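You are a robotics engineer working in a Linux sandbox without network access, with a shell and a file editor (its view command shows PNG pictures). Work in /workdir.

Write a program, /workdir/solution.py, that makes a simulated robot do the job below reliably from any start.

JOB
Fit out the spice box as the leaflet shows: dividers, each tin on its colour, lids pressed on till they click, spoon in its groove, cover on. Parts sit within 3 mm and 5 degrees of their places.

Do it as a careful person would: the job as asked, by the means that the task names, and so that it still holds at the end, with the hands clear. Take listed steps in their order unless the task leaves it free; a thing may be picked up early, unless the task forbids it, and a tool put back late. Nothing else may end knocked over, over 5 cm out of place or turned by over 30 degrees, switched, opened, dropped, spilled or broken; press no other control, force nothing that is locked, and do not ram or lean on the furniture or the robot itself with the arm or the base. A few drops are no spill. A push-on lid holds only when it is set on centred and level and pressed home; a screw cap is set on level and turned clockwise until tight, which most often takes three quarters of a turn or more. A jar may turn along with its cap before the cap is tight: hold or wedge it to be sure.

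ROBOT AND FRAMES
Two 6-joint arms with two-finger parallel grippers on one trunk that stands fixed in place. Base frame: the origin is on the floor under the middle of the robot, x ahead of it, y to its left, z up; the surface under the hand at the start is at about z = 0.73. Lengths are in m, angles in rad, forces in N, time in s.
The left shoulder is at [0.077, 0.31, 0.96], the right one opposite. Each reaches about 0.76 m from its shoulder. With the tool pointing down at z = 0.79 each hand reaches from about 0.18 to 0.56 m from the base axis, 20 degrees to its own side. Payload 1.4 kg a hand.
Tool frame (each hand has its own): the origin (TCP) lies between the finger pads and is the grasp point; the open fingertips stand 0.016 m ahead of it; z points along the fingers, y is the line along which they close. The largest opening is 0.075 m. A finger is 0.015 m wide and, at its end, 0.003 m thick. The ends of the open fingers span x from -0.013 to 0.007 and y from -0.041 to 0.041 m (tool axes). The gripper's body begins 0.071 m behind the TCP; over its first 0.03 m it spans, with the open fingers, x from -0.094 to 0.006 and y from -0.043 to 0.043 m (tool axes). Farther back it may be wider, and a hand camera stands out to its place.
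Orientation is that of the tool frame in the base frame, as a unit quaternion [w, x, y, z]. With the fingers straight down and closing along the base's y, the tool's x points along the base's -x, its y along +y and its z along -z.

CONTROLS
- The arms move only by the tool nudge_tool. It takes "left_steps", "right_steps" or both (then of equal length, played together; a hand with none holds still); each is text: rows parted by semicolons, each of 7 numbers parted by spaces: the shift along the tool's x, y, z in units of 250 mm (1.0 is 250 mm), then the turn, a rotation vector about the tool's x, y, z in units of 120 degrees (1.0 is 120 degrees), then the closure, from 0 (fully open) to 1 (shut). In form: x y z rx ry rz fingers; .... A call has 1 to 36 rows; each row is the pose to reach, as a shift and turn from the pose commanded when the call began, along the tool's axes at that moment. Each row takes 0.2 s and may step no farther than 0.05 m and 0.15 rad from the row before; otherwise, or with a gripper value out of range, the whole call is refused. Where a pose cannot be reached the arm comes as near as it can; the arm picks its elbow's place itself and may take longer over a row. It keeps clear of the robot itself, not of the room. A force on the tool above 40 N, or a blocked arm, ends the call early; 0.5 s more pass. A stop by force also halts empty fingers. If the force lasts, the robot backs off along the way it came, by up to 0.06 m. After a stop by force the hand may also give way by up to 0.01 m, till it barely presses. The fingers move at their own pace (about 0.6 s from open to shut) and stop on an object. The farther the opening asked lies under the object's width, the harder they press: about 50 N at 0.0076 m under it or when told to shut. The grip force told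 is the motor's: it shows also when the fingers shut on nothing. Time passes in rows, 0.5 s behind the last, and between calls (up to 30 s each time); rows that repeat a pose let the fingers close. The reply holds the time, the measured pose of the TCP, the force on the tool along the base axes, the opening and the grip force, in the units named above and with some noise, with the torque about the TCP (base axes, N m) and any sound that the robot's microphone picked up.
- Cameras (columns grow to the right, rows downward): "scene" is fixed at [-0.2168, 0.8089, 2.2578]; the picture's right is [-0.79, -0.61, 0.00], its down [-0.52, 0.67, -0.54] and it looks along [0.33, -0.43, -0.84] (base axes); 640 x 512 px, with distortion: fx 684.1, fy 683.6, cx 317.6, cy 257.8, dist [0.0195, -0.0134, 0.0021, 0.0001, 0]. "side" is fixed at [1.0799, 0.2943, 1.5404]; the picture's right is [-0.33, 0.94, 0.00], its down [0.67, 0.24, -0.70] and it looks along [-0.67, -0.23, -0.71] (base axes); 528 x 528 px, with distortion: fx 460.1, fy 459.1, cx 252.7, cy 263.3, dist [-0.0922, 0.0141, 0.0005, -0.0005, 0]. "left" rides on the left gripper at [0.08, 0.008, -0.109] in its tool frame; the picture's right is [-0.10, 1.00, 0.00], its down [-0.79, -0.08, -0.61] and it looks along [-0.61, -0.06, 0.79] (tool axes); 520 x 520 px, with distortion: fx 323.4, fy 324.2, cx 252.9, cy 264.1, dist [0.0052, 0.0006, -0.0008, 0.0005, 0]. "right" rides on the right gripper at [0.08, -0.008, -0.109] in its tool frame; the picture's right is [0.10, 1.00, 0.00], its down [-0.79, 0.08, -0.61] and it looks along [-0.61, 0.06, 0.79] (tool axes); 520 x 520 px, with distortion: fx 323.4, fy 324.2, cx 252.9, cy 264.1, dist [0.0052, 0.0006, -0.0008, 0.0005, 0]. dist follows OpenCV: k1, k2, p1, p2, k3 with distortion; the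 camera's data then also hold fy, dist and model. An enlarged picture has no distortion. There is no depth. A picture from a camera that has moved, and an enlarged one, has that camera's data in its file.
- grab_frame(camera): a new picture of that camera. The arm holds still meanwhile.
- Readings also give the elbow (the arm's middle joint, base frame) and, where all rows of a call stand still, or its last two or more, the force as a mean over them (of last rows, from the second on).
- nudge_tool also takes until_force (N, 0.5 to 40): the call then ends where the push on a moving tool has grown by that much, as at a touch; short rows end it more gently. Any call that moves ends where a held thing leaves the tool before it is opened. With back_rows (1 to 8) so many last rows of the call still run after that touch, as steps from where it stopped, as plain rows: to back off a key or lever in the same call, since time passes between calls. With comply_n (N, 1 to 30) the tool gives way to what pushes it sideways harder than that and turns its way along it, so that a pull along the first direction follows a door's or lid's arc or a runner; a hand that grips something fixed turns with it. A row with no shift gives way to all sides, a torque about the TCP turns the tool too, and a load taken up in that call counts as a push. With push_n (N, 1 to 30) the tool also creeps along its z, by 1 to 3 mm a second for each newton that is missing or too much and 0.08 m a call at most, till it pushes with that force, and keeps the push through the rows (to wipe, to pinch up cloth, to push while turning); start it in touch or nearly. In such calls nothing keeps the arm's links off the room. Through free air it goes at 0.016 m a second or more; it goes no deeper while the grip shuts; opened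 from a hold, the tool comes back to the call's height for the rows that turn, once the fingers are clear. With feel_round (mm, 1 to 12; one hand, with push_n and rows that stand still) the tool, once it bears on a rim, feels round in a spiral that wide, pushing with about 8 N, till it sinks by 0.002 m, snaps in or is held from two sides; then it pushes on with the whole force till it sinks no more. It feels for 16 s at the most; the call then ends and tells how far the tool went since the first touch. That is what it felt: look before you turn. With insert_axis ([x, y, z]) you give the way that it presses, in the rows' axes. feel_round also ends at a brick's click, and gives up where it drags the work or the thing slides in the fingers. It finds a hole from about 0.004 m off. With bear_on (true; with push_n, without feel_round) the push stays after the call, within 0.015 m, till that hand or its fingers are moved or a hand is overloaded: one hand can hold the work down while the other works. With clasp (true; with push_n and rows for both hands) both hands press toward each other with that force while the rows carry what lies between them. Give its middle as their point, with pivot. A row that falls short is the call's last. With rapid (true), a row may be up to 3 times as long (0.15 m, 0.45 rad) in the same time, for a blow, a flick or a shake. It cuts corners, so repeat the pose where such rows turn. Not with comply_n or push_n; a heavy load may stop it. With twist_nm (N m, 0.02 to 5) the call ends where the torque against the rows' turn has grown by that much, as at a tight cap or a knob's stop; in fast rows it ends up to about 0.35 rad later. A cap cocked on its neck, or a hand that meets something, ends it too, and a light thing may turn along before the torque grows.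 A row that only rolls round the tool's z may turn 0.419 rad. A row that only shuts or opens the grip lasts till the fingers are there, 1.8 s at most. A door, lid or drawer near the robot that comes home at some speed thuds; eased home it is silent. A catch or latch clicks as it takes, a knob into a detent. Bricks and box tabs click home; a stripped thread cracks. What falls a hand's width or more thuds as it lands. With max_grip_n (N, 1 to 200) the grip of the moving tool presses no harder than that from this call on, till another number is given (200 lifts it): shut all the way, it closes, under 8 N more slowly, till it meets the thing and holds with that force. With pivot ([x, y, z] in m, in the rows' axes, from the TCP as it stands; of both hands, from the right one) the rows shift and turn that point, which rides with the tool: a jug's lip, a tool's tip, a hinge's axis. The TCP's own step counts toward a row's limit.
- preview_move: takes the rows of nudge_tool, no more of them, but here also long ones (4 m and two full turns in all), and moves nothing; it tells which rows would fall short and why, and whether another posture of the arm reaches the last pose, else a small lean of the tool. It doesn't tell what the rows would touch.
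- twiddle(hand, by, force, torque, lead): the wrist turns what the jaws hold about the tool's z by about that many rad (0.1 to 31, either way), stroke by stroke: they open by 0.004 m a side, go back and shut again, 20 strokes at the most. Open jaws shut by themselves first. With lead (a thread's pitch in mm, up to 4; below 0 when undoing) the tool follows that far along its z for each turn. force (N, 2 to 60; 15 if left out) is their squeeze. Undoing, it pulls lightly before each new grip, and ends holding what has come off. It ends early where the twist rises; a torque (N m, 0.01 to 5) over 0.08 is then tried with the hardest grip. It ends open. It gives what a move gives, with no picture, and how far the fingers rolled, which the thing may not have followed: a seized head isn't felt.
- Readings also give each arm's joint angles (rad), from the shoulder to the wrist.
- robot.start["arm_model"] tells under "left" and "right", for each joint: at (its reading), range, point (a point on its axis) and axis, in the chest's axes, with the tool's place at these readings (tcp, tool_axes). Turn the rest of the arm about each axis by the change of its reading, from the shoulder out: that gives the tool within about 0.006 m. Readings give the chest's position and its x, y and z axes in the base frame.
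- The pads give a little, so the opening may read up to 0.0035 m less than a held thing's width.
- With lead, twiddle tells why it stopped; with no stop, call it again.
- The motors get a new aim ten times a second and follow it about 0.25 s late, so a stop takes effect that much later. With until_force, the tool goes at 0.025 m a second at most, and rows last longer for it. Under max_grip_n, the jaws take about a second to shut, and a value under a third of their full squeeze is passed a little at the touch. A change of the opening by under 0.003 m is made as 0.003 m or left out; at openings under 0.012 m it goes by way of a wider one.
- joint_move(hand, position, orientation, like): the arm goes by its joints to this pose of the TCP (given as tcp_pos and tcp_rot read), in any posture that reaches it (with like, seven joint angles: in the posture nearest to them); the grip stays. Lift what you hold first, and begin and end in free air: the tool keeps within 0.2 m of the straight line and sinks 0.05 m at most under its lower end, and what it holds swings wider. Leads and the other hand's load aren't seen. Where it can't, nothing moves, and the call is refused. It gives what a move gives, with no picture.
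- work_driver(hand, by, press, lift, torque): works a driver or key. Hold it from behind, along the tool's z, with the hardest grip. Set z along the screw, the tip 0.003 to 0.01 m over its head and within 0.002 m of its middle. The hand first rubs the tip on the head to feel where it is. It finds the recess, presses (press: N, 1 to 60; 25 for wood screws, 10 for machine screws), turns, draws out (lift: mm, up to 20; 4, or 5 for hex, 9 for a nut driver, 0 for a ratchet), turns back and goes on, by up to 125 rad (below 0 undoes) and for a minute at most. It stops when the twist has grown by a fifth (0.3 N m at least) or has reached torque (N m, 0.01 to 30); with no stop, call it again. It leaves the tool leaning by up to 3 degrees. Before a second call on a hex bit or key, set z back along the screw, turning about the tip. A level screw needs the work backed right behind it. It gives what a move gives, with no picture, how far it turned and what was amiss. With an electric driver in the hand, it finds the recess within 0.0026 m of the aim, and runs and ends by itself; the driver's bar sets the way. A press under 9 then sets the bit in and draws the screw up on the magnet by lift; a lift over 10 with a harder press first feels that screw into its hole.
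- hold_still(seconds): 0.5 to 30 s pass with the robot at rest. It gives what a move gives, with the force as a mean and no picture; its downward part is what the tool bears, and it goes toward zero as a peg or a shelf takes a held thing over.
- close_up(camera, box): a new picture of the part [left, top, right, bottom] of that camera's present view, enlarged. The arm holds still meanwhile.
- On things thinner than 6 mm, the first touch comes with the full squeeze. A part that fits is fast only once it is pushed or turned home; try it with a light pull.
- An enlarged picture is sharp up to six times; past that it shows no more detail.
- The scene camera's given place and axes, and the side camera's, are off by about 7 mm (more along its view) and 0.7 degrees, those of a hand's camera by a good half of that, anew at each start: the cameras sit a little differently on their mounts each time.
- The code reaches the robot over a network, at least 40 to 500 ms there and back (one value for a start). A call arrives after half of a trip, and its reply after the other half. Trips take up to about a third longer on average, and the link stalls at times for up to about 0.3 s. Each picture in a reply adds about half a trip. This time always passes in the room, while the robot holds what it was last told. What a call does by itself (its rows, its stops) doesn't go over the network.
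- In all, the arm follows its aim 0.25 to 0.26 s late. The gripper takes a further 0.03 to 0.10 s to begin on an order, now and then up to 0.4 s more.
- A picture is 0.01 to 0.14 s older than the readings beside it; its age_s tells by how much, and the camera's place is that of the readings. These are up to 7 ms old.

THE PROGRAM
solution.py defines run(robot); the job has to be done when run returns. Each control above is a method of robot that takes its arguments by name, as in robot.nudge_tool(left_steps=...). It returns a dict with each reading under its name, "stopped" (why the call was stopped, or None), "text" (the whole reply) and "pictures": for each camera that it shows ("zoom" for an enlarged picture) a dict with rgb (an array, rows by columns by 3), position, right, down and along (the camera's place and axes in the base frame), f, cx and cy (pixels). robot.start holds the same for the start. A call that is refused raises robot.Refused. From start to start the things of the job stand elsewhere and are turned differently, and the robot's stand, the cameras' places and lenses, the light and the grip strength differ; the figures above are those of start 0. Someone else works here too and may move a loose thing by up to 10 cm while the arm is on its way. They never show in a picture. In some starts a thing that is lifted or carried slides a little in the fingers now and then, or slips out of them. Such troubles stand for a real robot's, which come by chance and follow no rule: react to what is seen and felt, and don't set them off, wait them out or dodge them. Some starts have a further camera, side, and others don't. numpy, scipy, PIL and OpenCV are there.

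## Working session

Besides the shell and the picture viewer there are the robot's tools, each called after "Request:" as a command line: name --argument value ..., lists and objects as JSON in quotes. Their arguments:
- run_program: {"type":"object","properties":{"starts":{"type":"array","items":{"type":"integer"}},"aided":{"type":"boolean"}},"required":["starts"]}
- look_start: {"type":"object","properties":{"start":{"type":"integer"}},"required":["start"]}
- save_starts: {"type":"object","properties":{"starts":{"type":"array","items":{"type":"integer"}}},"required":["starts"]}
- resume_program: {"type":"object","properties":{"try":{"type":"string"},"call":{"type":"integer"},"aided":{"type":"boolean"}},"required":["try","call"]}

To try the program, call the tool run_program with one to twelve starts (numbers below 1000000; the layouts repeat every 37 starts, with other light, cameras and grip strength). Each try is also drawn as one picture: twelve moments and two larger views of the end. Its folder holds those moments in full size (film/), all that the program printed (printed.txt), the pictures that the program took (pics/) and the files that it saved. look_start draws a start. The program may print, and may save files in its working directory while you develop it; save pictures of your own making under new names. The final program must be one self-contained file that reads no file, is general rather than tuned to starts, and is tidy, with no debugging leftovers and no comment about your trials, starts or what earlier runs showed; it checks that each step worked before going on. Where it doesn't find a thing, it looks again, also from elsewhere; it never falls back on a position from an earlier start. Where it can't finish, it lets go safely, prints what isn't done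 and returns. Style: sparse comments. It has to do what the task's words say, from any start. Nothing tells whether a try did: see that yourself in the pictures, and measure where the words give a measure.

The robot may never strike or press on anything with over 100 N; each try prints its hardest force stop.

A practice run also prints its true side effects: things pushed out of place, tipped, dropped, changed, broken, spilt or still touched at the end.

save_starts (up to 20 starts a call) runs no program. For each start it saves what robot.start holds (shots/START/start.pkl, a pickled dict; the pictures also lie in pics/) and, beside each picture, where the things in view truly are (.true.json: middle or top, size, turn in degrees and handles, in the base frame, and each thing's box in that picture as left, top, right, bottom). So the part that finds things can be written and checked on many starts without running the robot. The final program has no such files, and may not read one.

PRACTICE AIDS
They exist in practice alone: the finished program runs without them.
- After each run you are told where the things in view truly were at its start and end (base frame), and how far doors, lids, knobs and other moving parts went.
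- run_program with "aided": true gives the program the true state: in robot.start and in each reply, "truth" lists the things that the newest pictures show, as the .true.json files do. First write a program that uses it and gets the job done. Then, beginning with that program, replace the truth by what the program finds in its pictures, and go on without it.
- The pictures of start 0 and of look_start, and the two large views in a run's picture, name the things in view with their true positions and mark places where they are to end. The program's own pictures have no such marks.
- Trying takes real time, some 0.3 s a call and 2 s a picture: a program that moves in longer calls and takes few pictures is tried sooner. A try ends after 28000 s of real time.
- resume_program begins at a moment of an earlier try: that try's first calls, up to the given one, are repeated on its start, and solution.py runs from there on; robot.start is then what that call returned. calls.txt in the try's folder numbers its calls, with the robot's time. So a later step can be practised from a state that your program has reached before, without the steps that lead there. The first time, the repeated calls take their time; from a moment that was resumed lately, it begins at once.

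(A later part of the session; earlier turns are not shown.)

View /workdir/tmp/o.png

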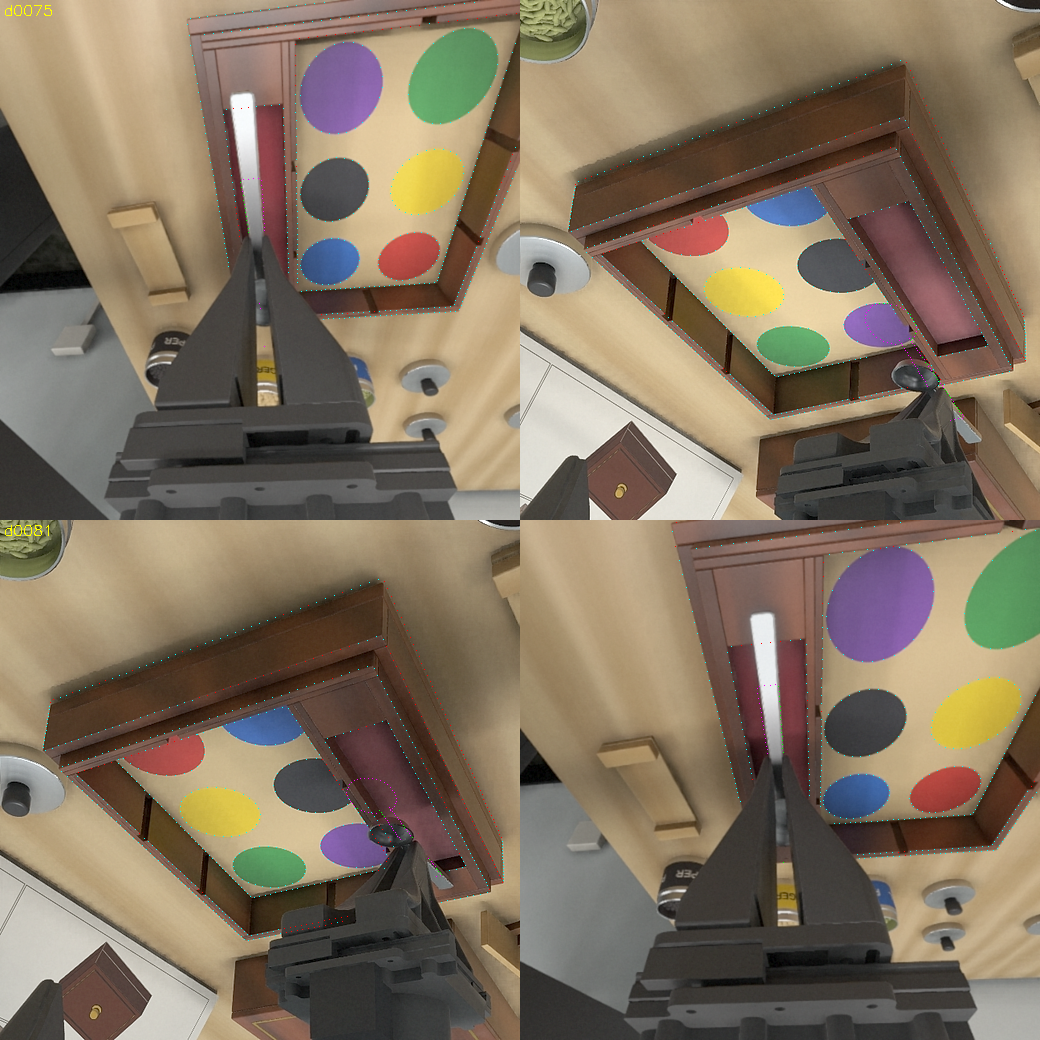

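```bash
cd /workdir && wc -l src/*.py && cat src/job.py | sed -n 1,520p
```

```text
   274 src/arm.py
    57 src/calib.py
   146 src/core.py
   107 src/find.py
   217 src/fit.py
   139 src/grasps.py
   739 src/job.py
    80 src/kin.py
    14 src/main.py
    49 src/plan0.py
   172 src/shapes.py
   187 src/things.py
    51 src/tones.py
  2232 total
from calib import *  #dev
from grasps import *  #dev
from plan0 import *  #dev
from devkit import mm, note, snap  #dev

SAFE = TABLE + 0.17
RELAY = 1.2
RIM = 0.007
# How far the box may be from where a picture should have it: the spread, and the range to search.
ELSEWHERE = [0.01, 0.01, 0.004, 0.012, 0.012, 0.05], [0.01, 0.01, 0, 0, 0, 0.05]
NUDGED = [0.004, 0.004, 0.0004, 0.003, 0.003, 0.03], [0.006, 0.006, 0, 0, 0, 0.04]
ASKEW = [0.01, 0.01, 0.01, 0.01, 0.01, 0.02], [0.012, 0.012, 0, 0, 0, 0.02]
STEADY = [0.001, 0.001, 0.0015, 0.003, 0.003, 0.003], [0.003, 0.003, 0.003, 0, 0, 0]


def aloft(T):
    """T, moved up to the safe height and out from the robot's plate."""
    return frame(np.maximum(T[:3, 3], [0.25, -1, SAFE]), T[:3, :3])


def seated(X):
    """Whether the cover, at this pose from its seat, is down all round."""
    return X[2, 3] < 0.0025 and tilt_of(X) < 0.014


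class Job:
    def __init__(self, robot):
        self.link = Link(robot)
        self.arms = [Arm(self.link, name) for name in ("left", "right")]
        self.world = World()
        self.bare = np.zeros((0, 2))
        self.trip = None
        for thing in self.world.parts:
            thing.grasps = grasps_for(thing)

    def other(self, arm):
        return self.arms[arm is self.arms[0]]

    # Looking round

    def survey(self):
        """Look over the table with both hands, learn the arms' errors from the box, and find the things."""
        world, views, sightings = self.world, [], []

        def look(arm):
            view = arm.look()
            views.append(view)
            fit = sight_box(view)
            if fit:
                sightings.append((view, inv(view.T) @ fit.T, fit.info))
            return view

        def adjust():
            if not sightings:
                raise Trouble("the box was not found")
            view, seen, _ = max(sightings, key=lambda s: s[2][2, 2])
            T = view.T @ seen
            world.box.put(calibrate(self.arms, sightings, flat(*T[:2, 3], TABLE + FLOOR, yaw_of(T)))[0])
            for view in views:
                view.arm.place(view)

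        def tour(arm, poses):
            seen = []
            for T in poses:
                try:
                    arm.move(T, rest=3)
                    seen.append(look(arm))
                except Trouble:
                    arm.slide(UP * 0.02)
                    arm.sync()
            return seen

        for arm in self.arms:
            find_mount(arm, [look(arm)])
        with contextlib.suppress(Trouble):
            self.arms[1].move(park_pose(self.arms[1]))
        for arm in self.arms:
            arm.closure = 1.0
            tour(arm, [survey_pose(arm, *pose) for pose in SURVEY[arm.name]])
            adjust()
            arm.closure = 0.0
            find_mount(arm, tour(arm, calibration_poses(arm, world.box.T[:3, 3], 4)))
            self.park(arm)
        adjust()
        world.find_room(views)
        plan = Plan(views)
        for thing in [world.cover, world.rack, *sorted(world.tins, key=lambda t: t.colour == "black"),
                      *world.lids, world.spoon]:
            world.locate(thing, plan)
        note("survey", [f"{t.name[:3]}{t.sure * 100:.0f}" for t in world.things if hasattr(t, "sure")])  #dev
        self.bare = plan.bare()

    def find(self, thing):
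        """Look for a thing anew: first round where it was last, then all over the table."""
        world, views = self.world, []
        centres = [] if thing.last is None else [thing.last]
        centres += [np.array([x, y, TABLE]) for x, y in SEARCH]
        for k, centre in enumerate(centres):
            arm = self.nearest_arm(centre)
            arm.closure, arm.skew = 1.0, np.eye(4)
            self.park(self.other(arm))
            for T in lookouts(world, arm, centre):
                self.travel(arm, T)
                views.append(arm.look())
            near = k == 0 and thing.last is not None
            area = np.repeat(centre[:2], 2) + [-0.14, 0.14, -0.14, 0.14] if near else AREA
            sure = world.locate(thing, Plan(views, area)) if views else 0
            note(" find", thing.name, k, len(views), "%.2f" % sure, "c", self.link.robot.count())  #dev
            if sure:
                return
        raise Trouble(f"the {thing.name} was not found")

    # Moving about

    def park(self, arm):
        """Take an arm out of the way; what it holds stays upright."""
        arm.skew, T = np.eye(4), park_pose(arm)
        if arm.holding:
            now = arm.true(arm.aim)
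            turn = np.arctan2(*(T[:2, 3] - arm.chain.base)[::-1]) - np.arctan2(*(now[:2, 3] - arm.chain.base)[::-1])
            T = arm.nearest(frame(T[:3, 3] + [0.03, 0, -0.05], rot(UP * turn) @ now[:3, :3]))
        if np.linalg.norm(arm.true(arm.aim)[:3, 3] - T[:3, 3]) > 0.02:
            self.travel(arm, T)

    def watch(self, arm):
        """Have an idle arm look at the box from its own side."""
        T = watch_pose(arm, self.world.box.T[:3, 3])
        if np.linalg.norm(untwist(inv(arm.true(arm.aim)) @ T)) > 0.08:
            arm.closure, arm.skew = 0.0, np.eye(4)
            self.travel(arm, T)

    def travel(self, arm, T):
        """To T by way of the safe height, round the leaflet."""
        start = arm.true(arm.aim)
        path = arm.route(start, T)
        if np.linalg.norm(T[:2, 3] - start[:2, 3]) > 0.04 or np.linalg.norm(untwist(inv(start) @ T)[3:]) > 0.3:
            A, B = (arm.nearest(aloft(P)) for P in (start, T))
            level = arm.route(A, B)
            for pull in (0.0, 0.04, 0.08, 0.12, 0.16):
                bow = np.sin(np.pi * np.arange(1, len(level)) / len(level)) ** 0.5
                path = [arm.nearest(aloft(flat(-pull * b, 0) @ P)) for b, P in zip(bow, level[:-1])] + [B]
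                if min(self.world.headroom(P) for P in path) > min(0.015, *map(self.world.headroom, (A, B))) - 0.002:
                    break
            path = arm.route(start, A) + path + arm.route(B, T)
        arm.follow(path + [T] * 2)
        arm.sync()
        if np.linalg.norm(arm.pose()[:3, 3] - T[:3, 3]) > 0.025:
            raise Trouble(f"the {arm.name} arm does not get to its place")

    # Planning

    def efforts(self, thing, T, tight):
        return [efforts(self.world, arm, thing, thing.grasps, T, tight) for arm in self.arms]

    def cheapest(self, thing, picks, places, care=1.0):
        return min((Trip(arm, thing, thing.grasps, a, b, care) for arm, a, b in zip(self.arms, picks, places)),
                   key=lambda t: t.cost)

    def nearest_arm(self, point):
        return min((arm for arm in self.arms if not arm.holding), key=lambda a: np.linalg.norm(a.chain.base - point[:2]))

    def drawing(self, thing):
        """The best trip that draws a thing toward the nearer shoulder."""
        arm, best = self.nearest_arm(thing.T[:3, 3]), None
        for point, R, way, cost in sorted(strokes(arm, thing), key=lambda stroke: stroke[3]):
            if best and cost >= best.cost:
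                break
            T = frame(point - R @ TIP, R)
            trip = Trip(arm, thing, [Grasp(inv(thing.T) @ T)], [(cost, thing.T)],
                        [(stroke_effort(self.world, arm, thing, T, way), frame(way) @ thing.T)])
            best = trip if not best or trip.cost < best.cost else best
        return best

    def plan(self, thing):
        """The next trip: to the thing's seat, or to a spot on the table from where that is easier."""
        box = self.world.box
        inside = thing.kind != "cover" and np.linalg.norm(self.world.offset(thing)[:3, 3]) < 0.009
        picks, places = self.efforts(thing, thing.T, inside), self.efforts(thing, box.T @ thing.seat, True)
        trip = self.cheapest(thing, picks, picks if inside else places)
        trip.final, trip.inside, total = True, inside, trip.cost
        if total > RELAY + 0.2 and thing.kind != "divider" and not inside:
            for spot in self.spots(thing):
                first = self.cheapest(thing, picks, self.efforts(thing, spot, True), 0.4)
                second = self.cheapest(thing, self.efforts(thing, spot, False), places)
                if RELAY + first.cost + second.cost < total:
                    trip, total = first, RELAY + first.cost + second.cost
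        if thing.kind == "lid" and not inside and (not np.isfinite(total) or trip.grasp.lean > 0.8):
            drawn = self.drawing(thing)
            trip = drawn if np.isfinite(drawn.cost) else trip
        if not np.isfinite(trip.cost):
            raise Trouble(f"the {thing.name} is out of reach")
        turn = yaw_of(inv(box.T @ thing.seat) @ trip.target)
        if len(thing.symmetry) < 3:
            turn = min(thing.symmetry, key=lambda yaw: abs(wrap(yaw - turn)))
        trip.box, trip.seat = box, thing.seat @ flat(0, 0, 0, turn)
        return trip

    def spots(self, thing):
        """Free places on the table where a thing can be put down, handy for both arms."""
        world = self.world
        xy = lattice((0.2, -0.25), (0.55, 0.45), 0.01)
        bare = cKDTree(self.bare)
        xy = xy[[bare.query(p + disc(thing.radius + 0.006, 0.008))[0].max() < 0.005 for p in xy]]
        gap = world.distance(np.column_stack([xy, np.full(len(xy), TABLE + 0.004)]), world.others(thing))
        xy, chosen = xy[gap > thing.radius + 0.02], []
        for wish in ((0.33, 0.02), (0.38, -0.06), (0.33, 0.12), (0.42, 0.0)) if len(xy) else ():
            p = xy[np.argmin(np.linalg.norm(xy - wish, axis=1))]
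            if all(np.linalg.norm(p - c) > 0.02 for c in chosen):
                chosen.append(p)
        return [flat(*p, TABLE, yaw) for p in chosen for yaw in (turns(6) if len(thing.symmetry) < 3 else [0])]

    def pair_lids(self):
        """Give each tin the lid that is easiest to bring to it."""
        world = self.world
        seats = [tin.seat @ flat(0, 0, NECK) for tin in world.tins]
        places = [self.efforts(world.lids[0], world.box.T @ seat, True) for seat in seats]
        costs = np.zeros((len(seats), len(seats)))
        for i, lid in enumerate(world.lids):
            if lid.T is not None:
                picks = self.efforts(lid, lid.T, False)
                costs[i] = [min(self.cheapest(lid, picks, p).cost, 4) for p in places]
        for lid, k in zip(world.lids, linear_sum_assignment(costs)[1]):
            lid.tin, lid.seat, lid.name = world.tins[k], seats[k], f"lid of the {world.tins[k].name}"
        world.parts[9:15] = sorted(world.lids, key=lambda lid: 1 if lid.T is None else lid.T[0, 3])

    # Taking and leaving

    def sight(self, trip, within, views=()):
        """Place anew the thing that the hand is about to take; returns the tool's pose for the grasp."""
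        world, thing = self.world, trip.thing
        view, turn = trip.arm.look(), inv(thing.stand(thing.T)) @ trip.source
        if thing in world.rack.riders and within > 0.01:
            fit = world.fit(world.rack, world.rack.T, view, 0.02)
            note(" rack %.2f/%d" % (fit.support, fit.count), mm(untwist(inv(world.rack.T) @ fit.T)))  #dev
            if fit.support < 0.5:
                raise Missing(world.rack)
            world.rack.put(fit.T)
        if thing.kind == "divider":
            fit = Fit([view], thing.shape, thing.T, [0.002, 0.001, 0.0005, 0.003, 0.002, 0.005],
                      world.around(thing, thing.T), [0.003, 0.002, 0, 0, 0, 0], (0.002, 0.001))
        elif views:
            fit = world.fit(thing, thing.T, view, 0.018)
            note(" one %.2f/%d" % (fit.support, fit.count), mm(untwist(inv(thing.T) @ fit.T)))  #dev
            fit = Fit([view, *views], thing.shape, upright(fit.T, True), [0.01, 0.01, 0.01, 0.2, 0.2, 0.1],
                      world.around(thing, thing.T), [0.01, 0, 0.013, 0, 0.27, 0])
        else:
            fit = world.fit(thing, thing.T, view, within)
        note(" seen %.2f/%d" % (fit.support, fit.count), mm(untwist(inv(thing.T) @ fit.T)), "z %.1f" % ((fit.T[2, 3] - TABLE) * 1e3), "c", self.link.robot.count())  #dev
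        snap(self, [fit])  #dev
        if fit.support < 0.4:
            raise Missing(thing)
        thing.put(fit.T)
        trip.source = thing.stand(thing.T) @ turn
        return trip.source @ trip.grasp.T

    def side_views(self, arm, T):
        """Pictures from both sides of the tool's pose T, which tell how high a thing lies."""
        views = []
        for side in (0.05, -0.05):
            P = raised(T @ flat(0, side), 0.03)
            points, room = hand_points(0.02)
            if arm.reaches(P) and self.world.clearance(apply(P, points), room) > 0.01:
                self.travel(arm, P) if not views else arm.move(P, 0.02, 3)
                views.append(arm.look())
        return views

    def opening(self, trip, T):
        """As wide an opening as is of use and fits between the things around."""
        for opening in np.linspace(trip.grasp.wide, trip.grasp.loose, 4):
            P, room = hand_points(round(opening, 4))
            if self.world.clearance(apply(T, P), room, trip.thing) > 0.002:
                break
        return opening

    def approach(self, trip):
        """Bring the fingers to their place at the thing, looking twice on the way."""
        arm, T, mate = trip.arm, trip.source @ trip.grasp.T, self.other(trip.arm)
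        if min(np.linalg.norm(mate.pose()[:2, 3] - P[:2, 3]) for P in (T, trip.target)) < 0.27 or mate.pose()[2, 3] < 0.96:
            self.park(mate)
        height = max(0.03, TABLE + 0.075 - T[2, 3])
        arm.closure, arm.skew = 1 - self.opening(trip, T) / OPEN, np.eye(4)
        over = arm.nearest(raised(T, height))
        views = self.side_views(arm, over) if trip.thing.kind == "spoon" and not trip.inside else []
        arm.move(over, 0.02, 3) if views else self.travel(arm, over)
        arm.descend(raised(self.sight(trip, 0.012, views), -0.002), height - 0.006)
        T = self.sight(trip, 0.004)
        n = self.link.robot.count()  #dev
        miss = arm.trim(T, [0, 0, 0.01], 0.0013 if trip.grasp.width else 0.002, 0.0015)
        note(" trim", self.link.robot.count() - n, mm(miss))  #dev
        return T, miss

    def draw(self, trip):
        """Draw a thing over the table with the shut fingertips."""
        arm, thing, way = trip.arm, trip.thing, trip.target[:3, 3] - trip.source[:3, 3]
        self.approach(trip)
        def peek(tag):  #dev
            if thing.kind != "lid": return  #dev
            fit = self.world.fit(thing, thing.T, arm.look(), 0.025); snap(self, [fit]); thing.put(thing.stand(fit.T))  #dev
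            d = fit.T[:3, 3] - apply(arm.pose(), TIP); R = arm.pose()[:3, :3]  #dev
            note("  peek", tag, "%.2f" % fit.support, "tip beyond %.1f side %.1f z %.1f" % (-d @ unit(R[:, 2] * [1, 1, 0]) * 1e3, d @ R[:, 0] * 1e3, -d[2] * 1e3), "moved", mm(untwist(inv(T0) @ fit.T)), "c", self.link.robot.count())  #dev
        T0 = thing.T; peek("down")  #dev
        start, tip, lead = arm.true(arm.aim), apply(arm.pose(), TIP), np.zeros(3)
        for share in (0.25, 0.5, 0.75, 1, 1, 1, 1):
            arm.move(frame(way * share + lead) @ start, 0.003, 0)
            miss = tip + way * share - apply(arm.pose(), TIP)
            note("   miss", miss * 1e3, arm.reading("wrist_force"))  #dev
            if share == 1 and miss @ unit(way) < 0.003:
                break
            lead += 0.7 * np.clip(miss, [-0.012, -0.012, -0.004], [0.012, 0.012, 0.004])
        thing.put(frame(way * .85) @ thing.T); peek("end"); thing.put(T0)  #dev
        note(" drawn", mm(untwist(inv(frame(way) @ start) @ arm.pose())), arm.reading("wrist_force"))  #dev
        arm.move(frame(-0.004 * unit(way)) @ arm.pose(), rest=1)
        arm.move(raised(arm.pose(), 0.05), 0.008)
        thing.put(frame(way - 0.006 * unit(way)) @ thing.T)
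        self.world.lose(thing)

    def draw_box(self):
        """Draw the box a little nearer if it stands at the end of the arms' reach."""
        world, box = self.world, self.world.box
        places = [self.efforts(d, box.T @ d.seat, True) for d in world.dividers]
        if max(self.cheapest(d, p, p).cost for d, p in zip(world.dividers, places)) > 4:
            self.trip = self.drawing(box)
            note("box", self.trip.arm.name, "draw cost %.2f" % self.trip.cost, mm(untwist(self.trip.target @ inv(self.trip.source))))  #dev
            if np.isfinite(self.trip.cost):
                self.draw(self.trip)

    def pick(self, trip):
        world, arm, thing, grasp = self.world, trip.arm, trip.thing, trip.grasp
        T, miss = self.approach(trip)
        push = arm.reading("wrist_force")[2]
        if np.hypot(*miss[:2]) > 0.005 or miss[2] < (-0.002 if push > 18 else -0.006):
            raise Trouble(f"the fingers do not get to the {thing.name}")
        if thing.kind == "spoon" and push < 10 and apply(T, TIP)[2] < TABLE + 0.005:
            arm.slide(-UP * (0.003 + max(-miss[2], 0)), 0.001)
        trip.held = inv(arm.pose()) @ trip.source
        trip.held[1, 3] = 0
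        arm.grip(0)
        note(" grip", arm.reading("opening"), arm.reading("grip_force"))  #dev
        if abs(arm.reading("opening") + 0.001 - grasp.width) > 0.0035:
            arm.grip(self.opening(trip, T))
            raise Missing(thing)
        if thing.kind in ("tin", "lid") and not trip.inside:
            self.bare = np.vstack([self.bare, disc(0.035, 0.004) + thing.T[:2, 3]])
        world.take(thing)
        arm.holding = max(grasp.width - 0.005, 0.0015)
        if not trip.inside:
            arm.slide(UP * 0.02, 0.005)

    def let_go(self, trip):
        arm, T = trip.arm, trip.arm.pose()
        trip.thing.put(T @ trip.held)
        arm.holding = 0
        arm.grip(self.opening(trip, T))
        arm.slide(UP * max(0.035, TABLE + 0.095 - T[2, 3]), 0.006)
        arm.sync()

    def put_down(self, trip):
        arm, thing = trip.arm, trip.thing
        goal, arm.skew = trip.target @ inv(trip.held), np.eye(4)
        self.travel(arm, arm.nearest(raised(goal, 0.055)))
        arm.descend(raised(goal, -0.004), 0.03)
        self.let_go(trip)
        thing.put(flat(*thing.T[:2, 3], TABLE, yaw_of(thing.T)))

    def shed(self, trip):
        """Put the held thing down on the table, where it was taken if there is no better spot."""
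        ways = [(efforts(self.world, trip.arm, trip.thing, [trip.grasp], spot, True)[0]) for spot in self.spots(trip.thing)]
        trip.target = min(ways + [(9, trip.source)], key=lambda way: way[0])[1]
        self.put_down(trip)

    # Watching the work in the box

    def overview(self, trip):
        """A picture of the box from the hand that watches."""
        arm = trip.arm
        view = self.other(arm).zoom(apply(self.world.box.T, lattice((-0.105, -0.11, -0.01), (0.105, 0.075, 0.06), 0.1)))
        for part in gripper_parts(arm.reading("opening")):
            view.block(apply(arm.pose(), part), 0.005)
        return view

    def see_box(self, trip, view, sigma, search):
        """The box's pose according to this view."""
        world, box, tin = self.world, self.world.box, trip.thing.tin
        scene = world.scene(*box.load(tin))
        if trip.arm.holding:
            scene.append((trip.thing.shape, trip.arm.pose() @ trip.held))
        fit = Fit([view], box.outline(tin), box.T, sigma, scene, search)
        self.said += " %.2f/%d " % (fit.support, fit.count) + mm(untwist(inv(box.T) @ fit.T))  #dev
        self.debug.append(fit)  #dev
        if fit.support < 0.3:
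            note(self.said); snap(self, self.debug)  #dev
            raise Missing(box)
        return fit.T

    def align(self, view, seen, lasting):
        """Set a view right in which the box was seen at this pose."""
        shift = self.world.box.T @ inv(seen)
        view.T, view.tool = shift @ view.T, shift @ view.tool
        if lasting:
            view.arm.skew = shift @ view.arm.skew

    def views(self, trip, anew=False):
        """A picture from the working hand and one from the other, each set right by the box.

        At first the working hand tells where the box stands; after that the still one tells how it moves.
        """
        self.said, self.debug = "", []  #dev
        box, own, far = self.world.box, trip.arm.look(), self.overview(trip)
        first, second = (own, far) if anew else (far, own)
        seen = self.see_box(trip, first, *(ELSEWHERE if anew else NUDGED))
        box.put(upright(frame(np.r_[seen[:2, 3], box.T[2, 3]], seen[:3, :3])))
        self.align(first, seen, anew)
        self.align(second, self.see_box(trip, second, *(ASKEW if anew else STEADY)), True)
        trip.views = own, far
        return own, far

    def see_cover(self, trip):
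        """The cover's pose from its seat; the box, which it hides, is taken to stand still."""
        arm, cover, view = trip.arm, trip.thing, self.overview(trip)
        T = arm.pose() @ trip.held if arm.holding else cover.T
        fit = max((Fit([view], cover.shape, T, [0.01] * 3 + [0.03] * 3, search=search)
                   for search in ([0.012, 0.012, 0, 0, 0, 0.03], [0.004, 0.004, 0.005, 0.05, 0.05, 0])), key=lambda f: f.count)
        X = inv(self.world.box.T @ trip.seat) @ fit.T
        snap(self, [fit])  #dev
        note("  obs", mm(untwist(X)), "| %.2f/%d" % (fit.support, fit.count), mm(untwist(inv(T) @ fit.T)), "| F", arm.reading("wrist_force")[2], "c", self.link.robot.count())  #dev
        if fit.support < 0.5:
            raise Missing(cover)
        trip.held, trip.views = inv(arm.pose()) @ fit.T, [view]
        return X

    def observe(self, trip, anew=False):
        """The held thing's pose from its seat."""
        world, thing = self.world, trip.thing
        if thing is world.cover:
            return self.see_cover(trip)
        views = self.views(trip, anew)
        tool = inv(trip.held)
        pinch = flat(*apply(tool, [0, 0, 0.005]), np.arctan2(-tool[0, 1], tool[1, 1]))
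        for wide in (1, 3):
            fit = Fit(views, thing.shape, views[0].tool @ trip.held, [0.004, 0.0006, 0.004, 0.006, 0.06, 0.005],
                      world.scene(), np.array([0.003, 0, 0.005, 0, 0.08, 0]) * wide, (0.002, 0.0012, 0.0008), 0.03, pinch)
            if fit.support > (0.65 if thing.kind == "divider" else 0.4):
                break
        trip.held = inv(views[0].tool) @ fit.T
        X = inv(world.box.T @ trip.seat) @ fit.T
        snap(self, self.debug + [fit])  #dev
        note("  obs", mm(untwist(X)), "| %.2f/%d" % (fit.support, fit.count), mm(untwist(trip.grasp.T @ trip.held)), "|" + self.said, "| F", trip.arm.reading("wrist_force")[2], "c", self.link.robot.count())  #dev
        self.record(trip, "obs", X, fit)  #dev
        return X

    def record(self, trip, tag, X, fit):  #dev
        import pickle  #dev
        pickle.dump((tag, self.link.robot.count(), trip.thing.name, trip.arm.name, trip.seat, X, self.world.box.T, fit.support, [(v.T, v.tool) for v in trip.views], {t.name: (inv(self.world.box.T) @ t.T, t.done) for t in self.world.box.load()[1:]}), open("rec.pkl", "ab"))  #dev

    def refit(self, trip, thing):
        """Place anew a tin or a lid that stands in the box."""
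        world = self.world
        scene = world.scene(thing, thing.tin)
        if trip.arm.holding:
            scene.append((trip.thing.shape, trip.views[0].tool @ trip.held))
        fit = Fit(trip.views, thing.shape, thing.T, [0.002, 0.002, 0.0005, 0.002, 0.002, 0.001], scene,
                  [0.003, 0.003, 0, 0, 0, 0], (0.002, 0.0012, 0.0008), 0.03)
        if fit.count > 40 and fit.support > 0.45:
            world.stow(thing, frame(np.r_[fit.T[:2, 3], thing.T[2, 3]], thing.T[:3, :3]))
        self.said += " %.2f/%d:%.1f,%.1f" % (fit.support, fit.count, *(world.offset(thing)[:2, 3] * 1000))  #dev

    def check(self, trip):
        """See where the thing has come to rest, and whether the tins still stand in their places."""
        world, thing = self.world, trip.thing
        if thing is world.cover:
            X = self.see_cover(trip)
            world.stow(thing, world.box.T @ trip.seat @ X)
            thing.done = seated(X) and world.placed(thing)
            return
        guess = inv(world.box.T) @ thing.T
        views = self.views(trip)
        fit = Fit(views, thing.shape, world.box.T @ guess,
                  [0.005, 0.005, 0.005, 0.03, 0.03, 0.05 if len(thing.symmetry) < 3 else 0.001],
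                  world.scene(thing), [0.004, 0.004, 0.004, 0, 0, 0], (0.002, 0.0012, 0.0008), 0.03)
        X = inv(world.box.T @ trip.seat) @ fit.T
        snap(self, self.debug + [fit])  #dev
        note("  rests", mm(untwist(X)), "| %.2f/%d" % (fit.support, fit.count), "|" + self.said, "c", self.link.robot.count())  #dev
        self.record(trip, "rests", X, fit)  #dev
        if fit.support < 0.25:
            raise Missing(thing)
        level = X[2, 3] < 0.002 and tilt_of(X) < 0.06
        thing.fast = thing.fast and X[2, 3] < 0.004
        world.stow(thing, world.box.T @ trip.seat @ (flat(*X[:2, 3], 0, yaw_of(X)) if level else X))
        thing.done = level and world.placed(thing) and (thing.kind != "lid" or thing.fast)
        self.said = "   others"  #dev
        for tin in world.tins:
            top = tin.load()[-1]
            if top.done and top is not thing and tin is not thing.tin:
                self.refit(trip, top)
                top.done = world.placed(top)
        note(self.said)  #dev

    # Setting things in

    def hover(self, trip, height):
        if not trip.inside:
            self.travel(trip.arm, trip.arm.nearest(trip.goal(height)))
        self.watch(self.other(trip.arm))
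        trip.bias = np.zeros(3)
        return self.observe(trip, True)

    def sway(self, trip, X, rows, sizes):
        """Bring the held thing slowly toward a pose from its seat, while the wrist sways it."""
        arm = trip.arm
        way = untwist(inv(arm.aim) @ arm.order(trip.goal(0, frame(trip.bias) @ X)))
        arm.wiggle([arm.aim @ twist(way * min(1, k / (rows - 4))) for k in range(1, rows + 1)],
                   trip.held[:3, 3], trip.box.T @ trip.seat, sizes)
        return self.observe(trip)

    def lower(self, trip, X, rows=14, sizes=(0.003, 0.003, 0.012)):
        """Sway down to a pose in free air, and learn how far the arm trails."""
        seen = self.sway(trip, X, rows, sizes)
        trip.bias -= [0.7, 0.7, 0.9] * np.clip(seen[:3, 3] - X[:3, 3], -0.006, 0.006)
        trip.bias = np.clip(trip.bias, [-0.008, -0.008, -0.005], 0.008)
        return seen
```

```bash
cd /workdir && sed -n 520,740p src/job.py && cat src/main.py src/grasps.py
```

```text
        return seen

    def settle(self, trip, X):
        """From X, bring the held thing or the fingertips onto its seat or just over it, as near the middle as may be."""
        for attempt in range(7):
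            least = max(-apply(inv(trip.held), FINGER[2:5])[:, 2].min(), 0)
            gap = X[2, 3] - least
            near = np.hypot(*X[:2, 3]) < 0.0013 + 0.0002 * attempt and abs(yaw_of(X)) < 0.04
            if gap < 0.002 and near or gap > 0.007 and attempt > 1 or attempt == 6:
                break
            if gap < 0.005:
                trip.arm.slide(UP * (trip.goal(least + 0.006)[2, 3] - trip.arm.true(trip.arm.aim)[2, 3]), 0.003)
            X = self.lower(trip, flat(0, 0, least + 0.0004))
        if gap > 0.004:
            raise Trouble(f"the {trip.thing.name} does not go down onto its seat")

    def set_divider(self, trip):
        arm, half, bias = trip.arm, trip.thing.radius, np.zeros(3)
        X = self.hover(trip, 0.05)
        if not trip.inside:
            arm.descend(trip.goal(0.031), 0.012)
            X = self.observe(trip)
        for step in range(14):
            target, foot = trip.box.T @ trip.seat, trip.held[:3, 3]
            ends = X[2, 3] + half * X[2, 0] * np.array([-1, 1])
            if ends.max() < 0.0012:
                return
            if ends.max() < 0.0268:
                way = untwist(inv(arm.aim) @ arm.order(trip.goal(max(X[2, 3] - 0.012, -0.005))))
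                arm.wiggle([arm.aim @ twist(way * min(1, k / 9)) for k in range(1, 13)], foot, target, [0.002, 0.002, 0.012])
            else:
                bias -= 0.6 * np.r_[X[:2, 3], yaw_of(X)]
                pitch = np.clip(untwist(X)[4], -0.02, 0.02) * (ends.min() < 0.0265)
                T = trip.goal(0.029 - half * abs(pitch), flat(*bias[:2], 0, bias[2]) @ frame(R=rot([0, pitch, 0])))
                arm.wiggle([arm.order(raised(arm.lag(T), -0.007 * min(1, k / 24))) for k in range(1, 31)],
                           foot, target, [0.0025, 0.005, 0.026])
            X = self.observe(trip)
        raise Trouble(f"the {trip.thing.name} does not go into its slots")

    def set_tin(self, trip):
        X = self.hover(trip, 0.06)
        if not trip.inside:
            self.lower(trip, flat(0, 0, 0.036))
            X = self.lower(trip, flat(0, 0, 0.008), 18)
        self.settle(trip, X)

    def hook(self, trip):
        """Tip the lid a little, so that its low edge finds its way round the tin's neck."""
        arm, tin, seat = trip.arm, trip.thing.tin, trip.box.T @ trip.seat
        inward = np.r_[seat[:2, :2].T @ unit(arm.chain.base - seat[:2, 3]), 0]
        tilt = frame(R=rot(0.07 * np.cross(UP, inward)))
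        for attempt in range(5):
            self.refit(trip, tin)
            note("   tin", self.said.split()[-1])  #dev
            over = flat(*(inv(trip.box.T @ trip.seat) @ tin.T)[:2, 3]) @ frame(0.0012 * inward) @ tilt
            arm.move(trip.goal(0.02, over), 0.01, 0)
            self.lower(trip, raised(over, 0.011), 14, (0.004, 0.004, 0))
            X = self.sway(trip, raised(over, 0.003), 28, (0.004, 0.004, 0))
            if X[2, 3] < RIM - 0.0014:
                return
            arm.slide(UP * 0.025)
            self.observe(trip)
        raise Trouble(f"the {trip.thing.name} does not go on")

    def press(self, trip, limit):
        """Press straight down on the held thing until it clicks, then ease off."""
        arm, force = trip.arm, 0
        rest = arm.aim
        for more in (10, 7, 4, 3, 3, 3, 3, 3):
            arm.send([arm.pressing(rest, trip.held[:3, 3], force + more * k / 6) for k in range(1, 7)])
            force += more
            note("  push", force, arm.reading("wrist_force"), self.link.sounds)  #dev
            if self.clicked() or np.linalg.norm(arm.reading("wrist_force")) > limit:
                break
        arm.send([arm.pressing(rest, trip.held[:3, 3], f) for f in np.linspace(force, 0, 12)])

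    def clicked(self):
        return "snap" in self.link.sounds or "click" in self.link.sounds

    def pull(self, trip):
        """Lift the lid a little, and see whether its tin comes along."""
        tin = trip.thing.tin
        self.lower(trip, flat(0, 0, 0.011))
        lid = trip.views[0].tool @ trip.held
        scene = self.world.scene(tin) + [(trip.thing.shape, lid)]
        along, left = (Fit(trip.views, tin.shape, T, [0.002, 0.002, 0.0005, 0.01, 0.01, 0.001], scene,
                           [0.003, 0.003, 0, 0, 0, 0], (0.001, 0.0008), 0.03) for T in (lid @ flat(0, 0, -NECK), tin.T))
        note("   pull %.2f/%d %.2f/%d" % (along.support, along.count, left.support, left.count))  #dev
        return along.support > left.support

    def set_lid(self, trip):
        lid = trip.thing
        X = self.hover(trip, 0.04)
        self.link.sounds = ""
        if X[2, 3] > RIM - 0.0014 and not lid.fast:
            self.hook(trip)
        for limit in () if lid.fast else (28, 32):
            if not self.clicked():
                self.sway(trip, flat(0, 0, 0.001), 16, (0.004, 0.004, 0))
                self.press(trip, limit)
        lid.fast = lid.fast or self.clicked() or self.pull(trip)
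        if not lid.fast:
            raise Trouble(f"the {lid.name} does not click")
        if self.link.sounds: self.pull(trip)  #dev
        self.settle(trip, self.observe(trip))

    def set_spoon(self, trip):
        X = self.hover(trip, 0.06)
        if not trip.inside:
            self.lower(trip, flat(0, 0, 0.026))
            X = self.lower(trip, flat(0, 0, 0.012))
        self.settle(trip, X)

    def set_cover(self, trip):
        """Hook one corner of the cover over the box's lip, draw it against the lip, and let the rest down."""
        arm, mate, box = trip.arm, self.other(trip.arm), self.world.box
        if np.linalg.norm(arm.pose()[:2, 3] - box.T[:2, 3]) < 0.15:
            self.park(arm)
        self.watch(mate)
        self.said, self.debug = "", []  #dev
        view = self.overview(trip)
        self.align(view, self.see_box(trip, view, ASKEW[0], ASKEW[1]), True)
        self.hover(trip, 0.06)
        self.see_box(trip, trip.views[0], [0.001] * 3 + [0.002] * 3, None)
        note("  box", self.said)  #dev
        for corner in np.array([[1, 1, 0], [-1, -1, 0], [1, -1, 0], [-1, 1, 0]]):
            tilt = frame(R=rot(0.04 * np.cross(UP, corner)))
            for height in (0.034, 0.021, 0.011):
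                self.lower(trip, frame(0.003 * corner + UP * height) @ tilt)
            self.sway(trip, frame(-0.0045 * corner + UP * 0.011) @ tilt, 14, (0.002, 0.002, 0.012))
            X = self.sway(trip, frame(-0.0045 * corner + UP * 0.002), 30, (0.002, 0.002, 0.015))
            if not seated(X):
                X = self.sway(trip, frame(-0.002 * corner - UP * 0.001), 20, (0.004, 0.004, 0.02))
            if seated(X):
                return
            arm.slide(UP * 0.03)
            self.observe(trip)
        raise Trouble("the cover does not go on")

    # The job

    def step(self, thing):
        """One trip with a thing, or the rest of it."""
        world = self.world
        for lost in (world.box, world.rack if thing in world.rack.riders else thing):
            if lost.T is None and not (lost is thing and self.holding()):
                self.find(lost)
        if not self.holding():
            self.trip = None
            self.trip = trip = self.plan(thing)
            note(thing.name, trip.arm.name, "inside" if trip.inside else "final" if trip.final else "relay" if trip.grasp.width else "draw", "cost %.2f lean %.0f" % (trip.cost, np.degrees(trip.grasp.lean)), "bend %.2f %.2f" % tuple(trip.arm.chain.bend(trip.arm.posture(T @ trip.grasp.T)) for T in (trip.source, trip.target)), "t", self.link.last["t"], "call", self.link.robot.count())  #dev
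            if not trip.grasp.width:
                return self.draw(trip)
            self.pick(trip)
        if not self.trip.final:
            return self.put_down(self.trip)
        if self.trip.faults > 2 and not (self.trip.inside or thing.fast or thing.kind == "divider"):
            return self.shed(self.trip)
        getattr(self, "set_" + thing.kind)(self.trip)
        self.let_go(self.trip)
        self.check(self.trip)

    def holding(self):
        return any(arm.holding for arm in self.arms)

    def recover(self, trouble):
        """Draw the working hand back after something has gone wrong."""
        trip = self.trip
        if isinstance(trouble, Missing):
            self.world.lose(trouble.thing)
        if trip is None:
            return
        arm = trip.arm
        trip.faults += 1
        if not arm.holding:
            self.world.mishaps.append(trip.source @ trip.grasp.T)
        if arm.holding and arm.reading("opening") < arm.holding:
            trip.thing.put(arm.pose() @ trip.held)
            self.world.lose(trip.thing)
            arm.holding = 0
        for _ in range(4) if not trip.inside or not arm.holding else ():
            try:
                arm.slide(UP * np.clip(TABLE + 0.13 - arm.pose()[2, 3], 0.002, 0.1), 0.005)
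                return arm.sync()
            except Trouble:
                continue

    def leave(self):
        """Set down whatever is still held, and take both hands clear."""
        if self.holding():
            with contextlib.suppress(Trouble):
                self.shed(self.trip)
        for arm in self.arms:
            with contextlib.suppress(Trouble):
                self.park(arm)

    def work(self):
        world = self.world
        try:
            if world.box.tries: raise StopIteration  #dev
            world.box.tries = 1  #dev
            self.draw_box()
        except StopIteration: pass  #dev
        except Trouble as trouble:
            self.recover(trouble)
        while world.todo():
            thing = world.todo()[0]
            if self.holding():
                thing = self.trip.thing
            if thing.kind == "lid" and thing.tin is None:
                self.pair_lids()
            thing.tries += 1
            if thing.tries > 14:
                raise Trouble(f"the {thing.name} could not be put in its place")
            try:
                self.step(thing)
            except Trouble as trouble:
                note("TROUBLE", trouble, "c", self.link.robot.count())  #dev
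                self.recover(trouble)
            self.after(thing)  #dev
from job import *  #dev


def run(robot):
    job = Job(robot)
    try:
        job.survey()
        job.work()
    except Trouble as trouble:
        print(f"Stopped: {trouble}.")
    finally:
        job.leave()
    left = [thing.name for thing in job.world.todo()]
    print("Not done: " + ", ".join(left) + "." if left else "The spice box is fitted out and covered.")
from arm import *  #dev
from things import *  #dev
from plan0 import *  #dev

LEANS = np.radians(np.arange(-30, 56, 5))
TIP = np.array([0, 0, 0.0157])


class Grasp:
    """The tool's pose in a thing's frame, with the thing's width there and the opening to come with."""

    def __init__(self, T, width=0.0, wide=0.0, cost=0.0):
        self.T, self.width, self.wide, self.loose, self.cost = T, width, wide, min(width + 0.008, wide), cost
        self.lean = np.arccos(-T[2, 2])


def pinch(x, foot, yaw, lean, width, wide, cost=0.0):
    """A grasp at x along the thing, with the fingertips' lowest corner at the height foot."""
    R = pointing(yaw, lean)
    height = foot + 0.0052 * np.cos(lean) + 0.0055 * abs(np.sin(lean))
    cost += 4 * lean ** 2 + 30 * max(abs(lean) - 0.45, 0) ** 2
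    return Grasp(frame([x, 0, height] - R @ [0, 0, 0.0105], R), width, wide, cost)


def grasps_for(thing):
    if thing.kind == "divider":
        best = 0.072 - thing.radius
        return [pinch(x, 0.004, 0, lean, 0.005, 0.019, 25 * abs(x - best) + 4 * lean ** 2) for lean in LEANS[2:-4]
                for x in best + np.arange(-0.05, 0.021, 0.01) if abs(x) < 0.7 * thing.radius]
    if thing.kind == "tin":
        return [pinch(0, 0.0305, 0, lean, 0.047, 0.066) for lean in LEANS]
    if thing.kind == "lid":
        return [pinch(0, 0.0112, 0, lean, 0.0143, 0.032) for lean in LEANS]
    if thing.kind == "spoon":
        return [pinch(x, 0, yaw, lean, 0.006, 0.022, 20 * abs(x - 0.005))
                for x in (-0.035, -0.025, -0.015, -0.005, 0.005, 0.015) for yaw in turns(2) for lean in LEANS[:-3]]
    return [pinch(0, 0.0555, yaw, lean, 0.0224, 0.045, 4 * lean ** 2) for yaw in turns(18) for lean in LEANS[3:-4]]


def strokes(arm, thing):
    """Ways to draw a thing nearer with the shut fingers: the fingertips' place, the tool's axes, the shift, the cost.

    The box is drawn from behind its near wall; a lid is swept along by its knob, sideways and inward.
    """
    out = np.r_[unit(thing.T[:2, 3] - arm.chain.base), 0]
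    bearing = np.arctan2(out[1], out[0])
    if thing.kind == "box":
        inner = -thing.T[:2, :2].T @ out[:2]
        point = apply(thing.T, np.r_[inner * np.min([0.073, 0.043] / np.abs(inner)), 0.014])
        return [(point, pointing(bearing, lean), -length * out, lean - 40 * length)
                for lean in (0.2, 0.3, 0.4) for length in (0.045, 0.035)]
    found = []
    for side, lean, skew in itertools.product((1, -1), (0.8, 0.9, 1.0, 1.1, 1.2), np.arange(-0.1, 1.25, 0.05)):
        yaw = bearing + side * skew
        point = thing.T[:3, 3] + rot(UP * yaw) @ [0.007, -side * 0.019, 0.017]
        R = pointing(yaw, lean) @ rot(UP * side * np.pi / 2)
        for length in (0.03, 0.045, 0.06):
            way = rot(UP * (yaw + side * 0.14)) @ [0, side * length, 0]
            gain = arm.span(thing.T) - arm.span(frame(way) @ thing.T)
            found.append((point, R, way, lean - 200 * gain))
    return found


def stroke_effort(world, arm, thing, T, way):
    """What speaks against a stroke of the hand from T, and against the thing's way before it."""
    (P, room), others = hand_points(0.0), world.others(thing)
    outline = apply(thing.T, thing.shape.rows[::3, 0]) * [1, 1, 0] + UP * (TABLE + 0.002)
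    cost = strain(arm, T, 0.02) + strain(arm, frame(way) @ T, 0.02) + world.misgiving(T)
    for share in (1, 0, 0.5) if np.isfinite(cost) else ():
        gap = world.clearance(apply(frame(way * share) @ T, P), room, thing)
        free = min(world.distance(outline + way * share, others).min(), (outline + way)[:, 1].min() - world.wall - 0.01)
        if gap < 0.002 or share and free < 0.002:
            return np.inf
        cost += 50 * (max(0.008 - gap, 0) + max(0.008 - free, 0))
    return cost


def lookouts(world, arm, point):
    """Two poses from which an arm sees this point of the table from different sides."""
    bearing, found = np.arctan2(*(point[:2] - arm.chain.base)[::-1]), []
    for side in (0.45, -0.45):
        poses = [gazing(arm, point, pointing(bearing + side * share, lean), 0.33)
                 for lean in sorted(np.arange(-0.4, 0.8, 0.1), key=abs) for share in (1, 0.4)]
        found += [T for T in poses if T[2, 3] > TABLE + 0.14 and T[0, 3] > 0.22 and world.headroom(T) > 0.03
                  and strain(arm, T, 0) < 0.5][:1]
    return found


def strain(arm, T, care):
    """What speaks against the posture that holds the tool at T; infinite where it is out of reach."""
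    idle = PARK["right" if arm.name == "left" else "left"]
    if np.linalg.norm(apply(T, [[0, 0, 0], [0.08, 0, -0.11], [0, 0, -0.2]])[:, :2] - idle[:2], axis=1).min() < 0.2:
        return np.inf
    slack = arm.slack(T)
    if slack > 0.05:
        slack = min(slack, arm.slack(raised(T, 0.03)) + 0.02)
    if slack < 0.05:
        return np.inf
    q = arm.posture(T)
    bend = 2 * np.arccos(min(np.cos(arm.chain.bend(q) / 2) + 0.012, 0.997))
    return 30 * max(0.2 - slack, 0) ** 2 + 0.05 * q[5] ** 2 + care * (1 / np.sin(min(bend, np.pi / 2)) - 1) ** 2


def efforts(world, arm, thing, grasps, T, placing):
    """For each grasp of a thing at T: the least cost, and the pose in which the hand then has the thing.

    Near the robot, a flat thing may be rolled a little in taking it.
    """
    rolls = (0, -0.08, 0.08, -0.16, 0.16) if thing.kind in ("divider", "spoon") and T[0, 3] < 0.3 and not placing else (0,)
    stances = [(20 * roll ** 2, thing.stand(T) @ frame(R=rot(UP * yaw) @ rot([roll, 0, 0])))
               for yaw in thing.symmetry for roll in rolls]
    found = []
    for grasp in grasps:
        P, room = hand_points(grasp.loose if placing else grasp.wide)
        best = (np.inf, None)
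        for cost, S in sorted(((c + strain(arm, S @ grasp.T, 2.0 if placing else 0.4), S) for c, S in stances),
                              key=lambda s: s[0]):
            if cost >= best[0]:
                break
            gap, berth = world.clearance(apply(S @ grasp.T, P), room, thing), arm.berth(S @ grasp.T, P)
            if gap > 0.001 and berth > -0.005:
                cost += 150 * max(0.005 - gap, 0) + 120 * max(0.018 - berth, 0) + world.misgiving(S @ grasp.T)
                best = min(best, (cost, S), key=lambda b: b[0])
        found.append(best)
    return found


class Trip:
    """The cheapest way for one arm to bring a thing from one pose to another, given the efforts at both."""

    def __init__(self, arm, thing, grasps, picks, places, care=1.0):
        costs = [care * g.cost + a[0] + b[0] for g, a, b in zip(grasps, picks, places)]
        k = int(np.argmin(costs))
        self.arm, self.thing, self.cost, self.grasp = arm, thing, costs[k], grasps[k]
        self.source, self.target, self.final, self.inside, self.faults = picks[k][1], places[k][1], False, False, 0

    def goal(self, height=0.0, offset=np.eye(4)):
        """The tool's pose that holds the thing so high over its seat."""
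        return raised(self.box.T @ self.seat @ offset @ inv(self.held), height)
```

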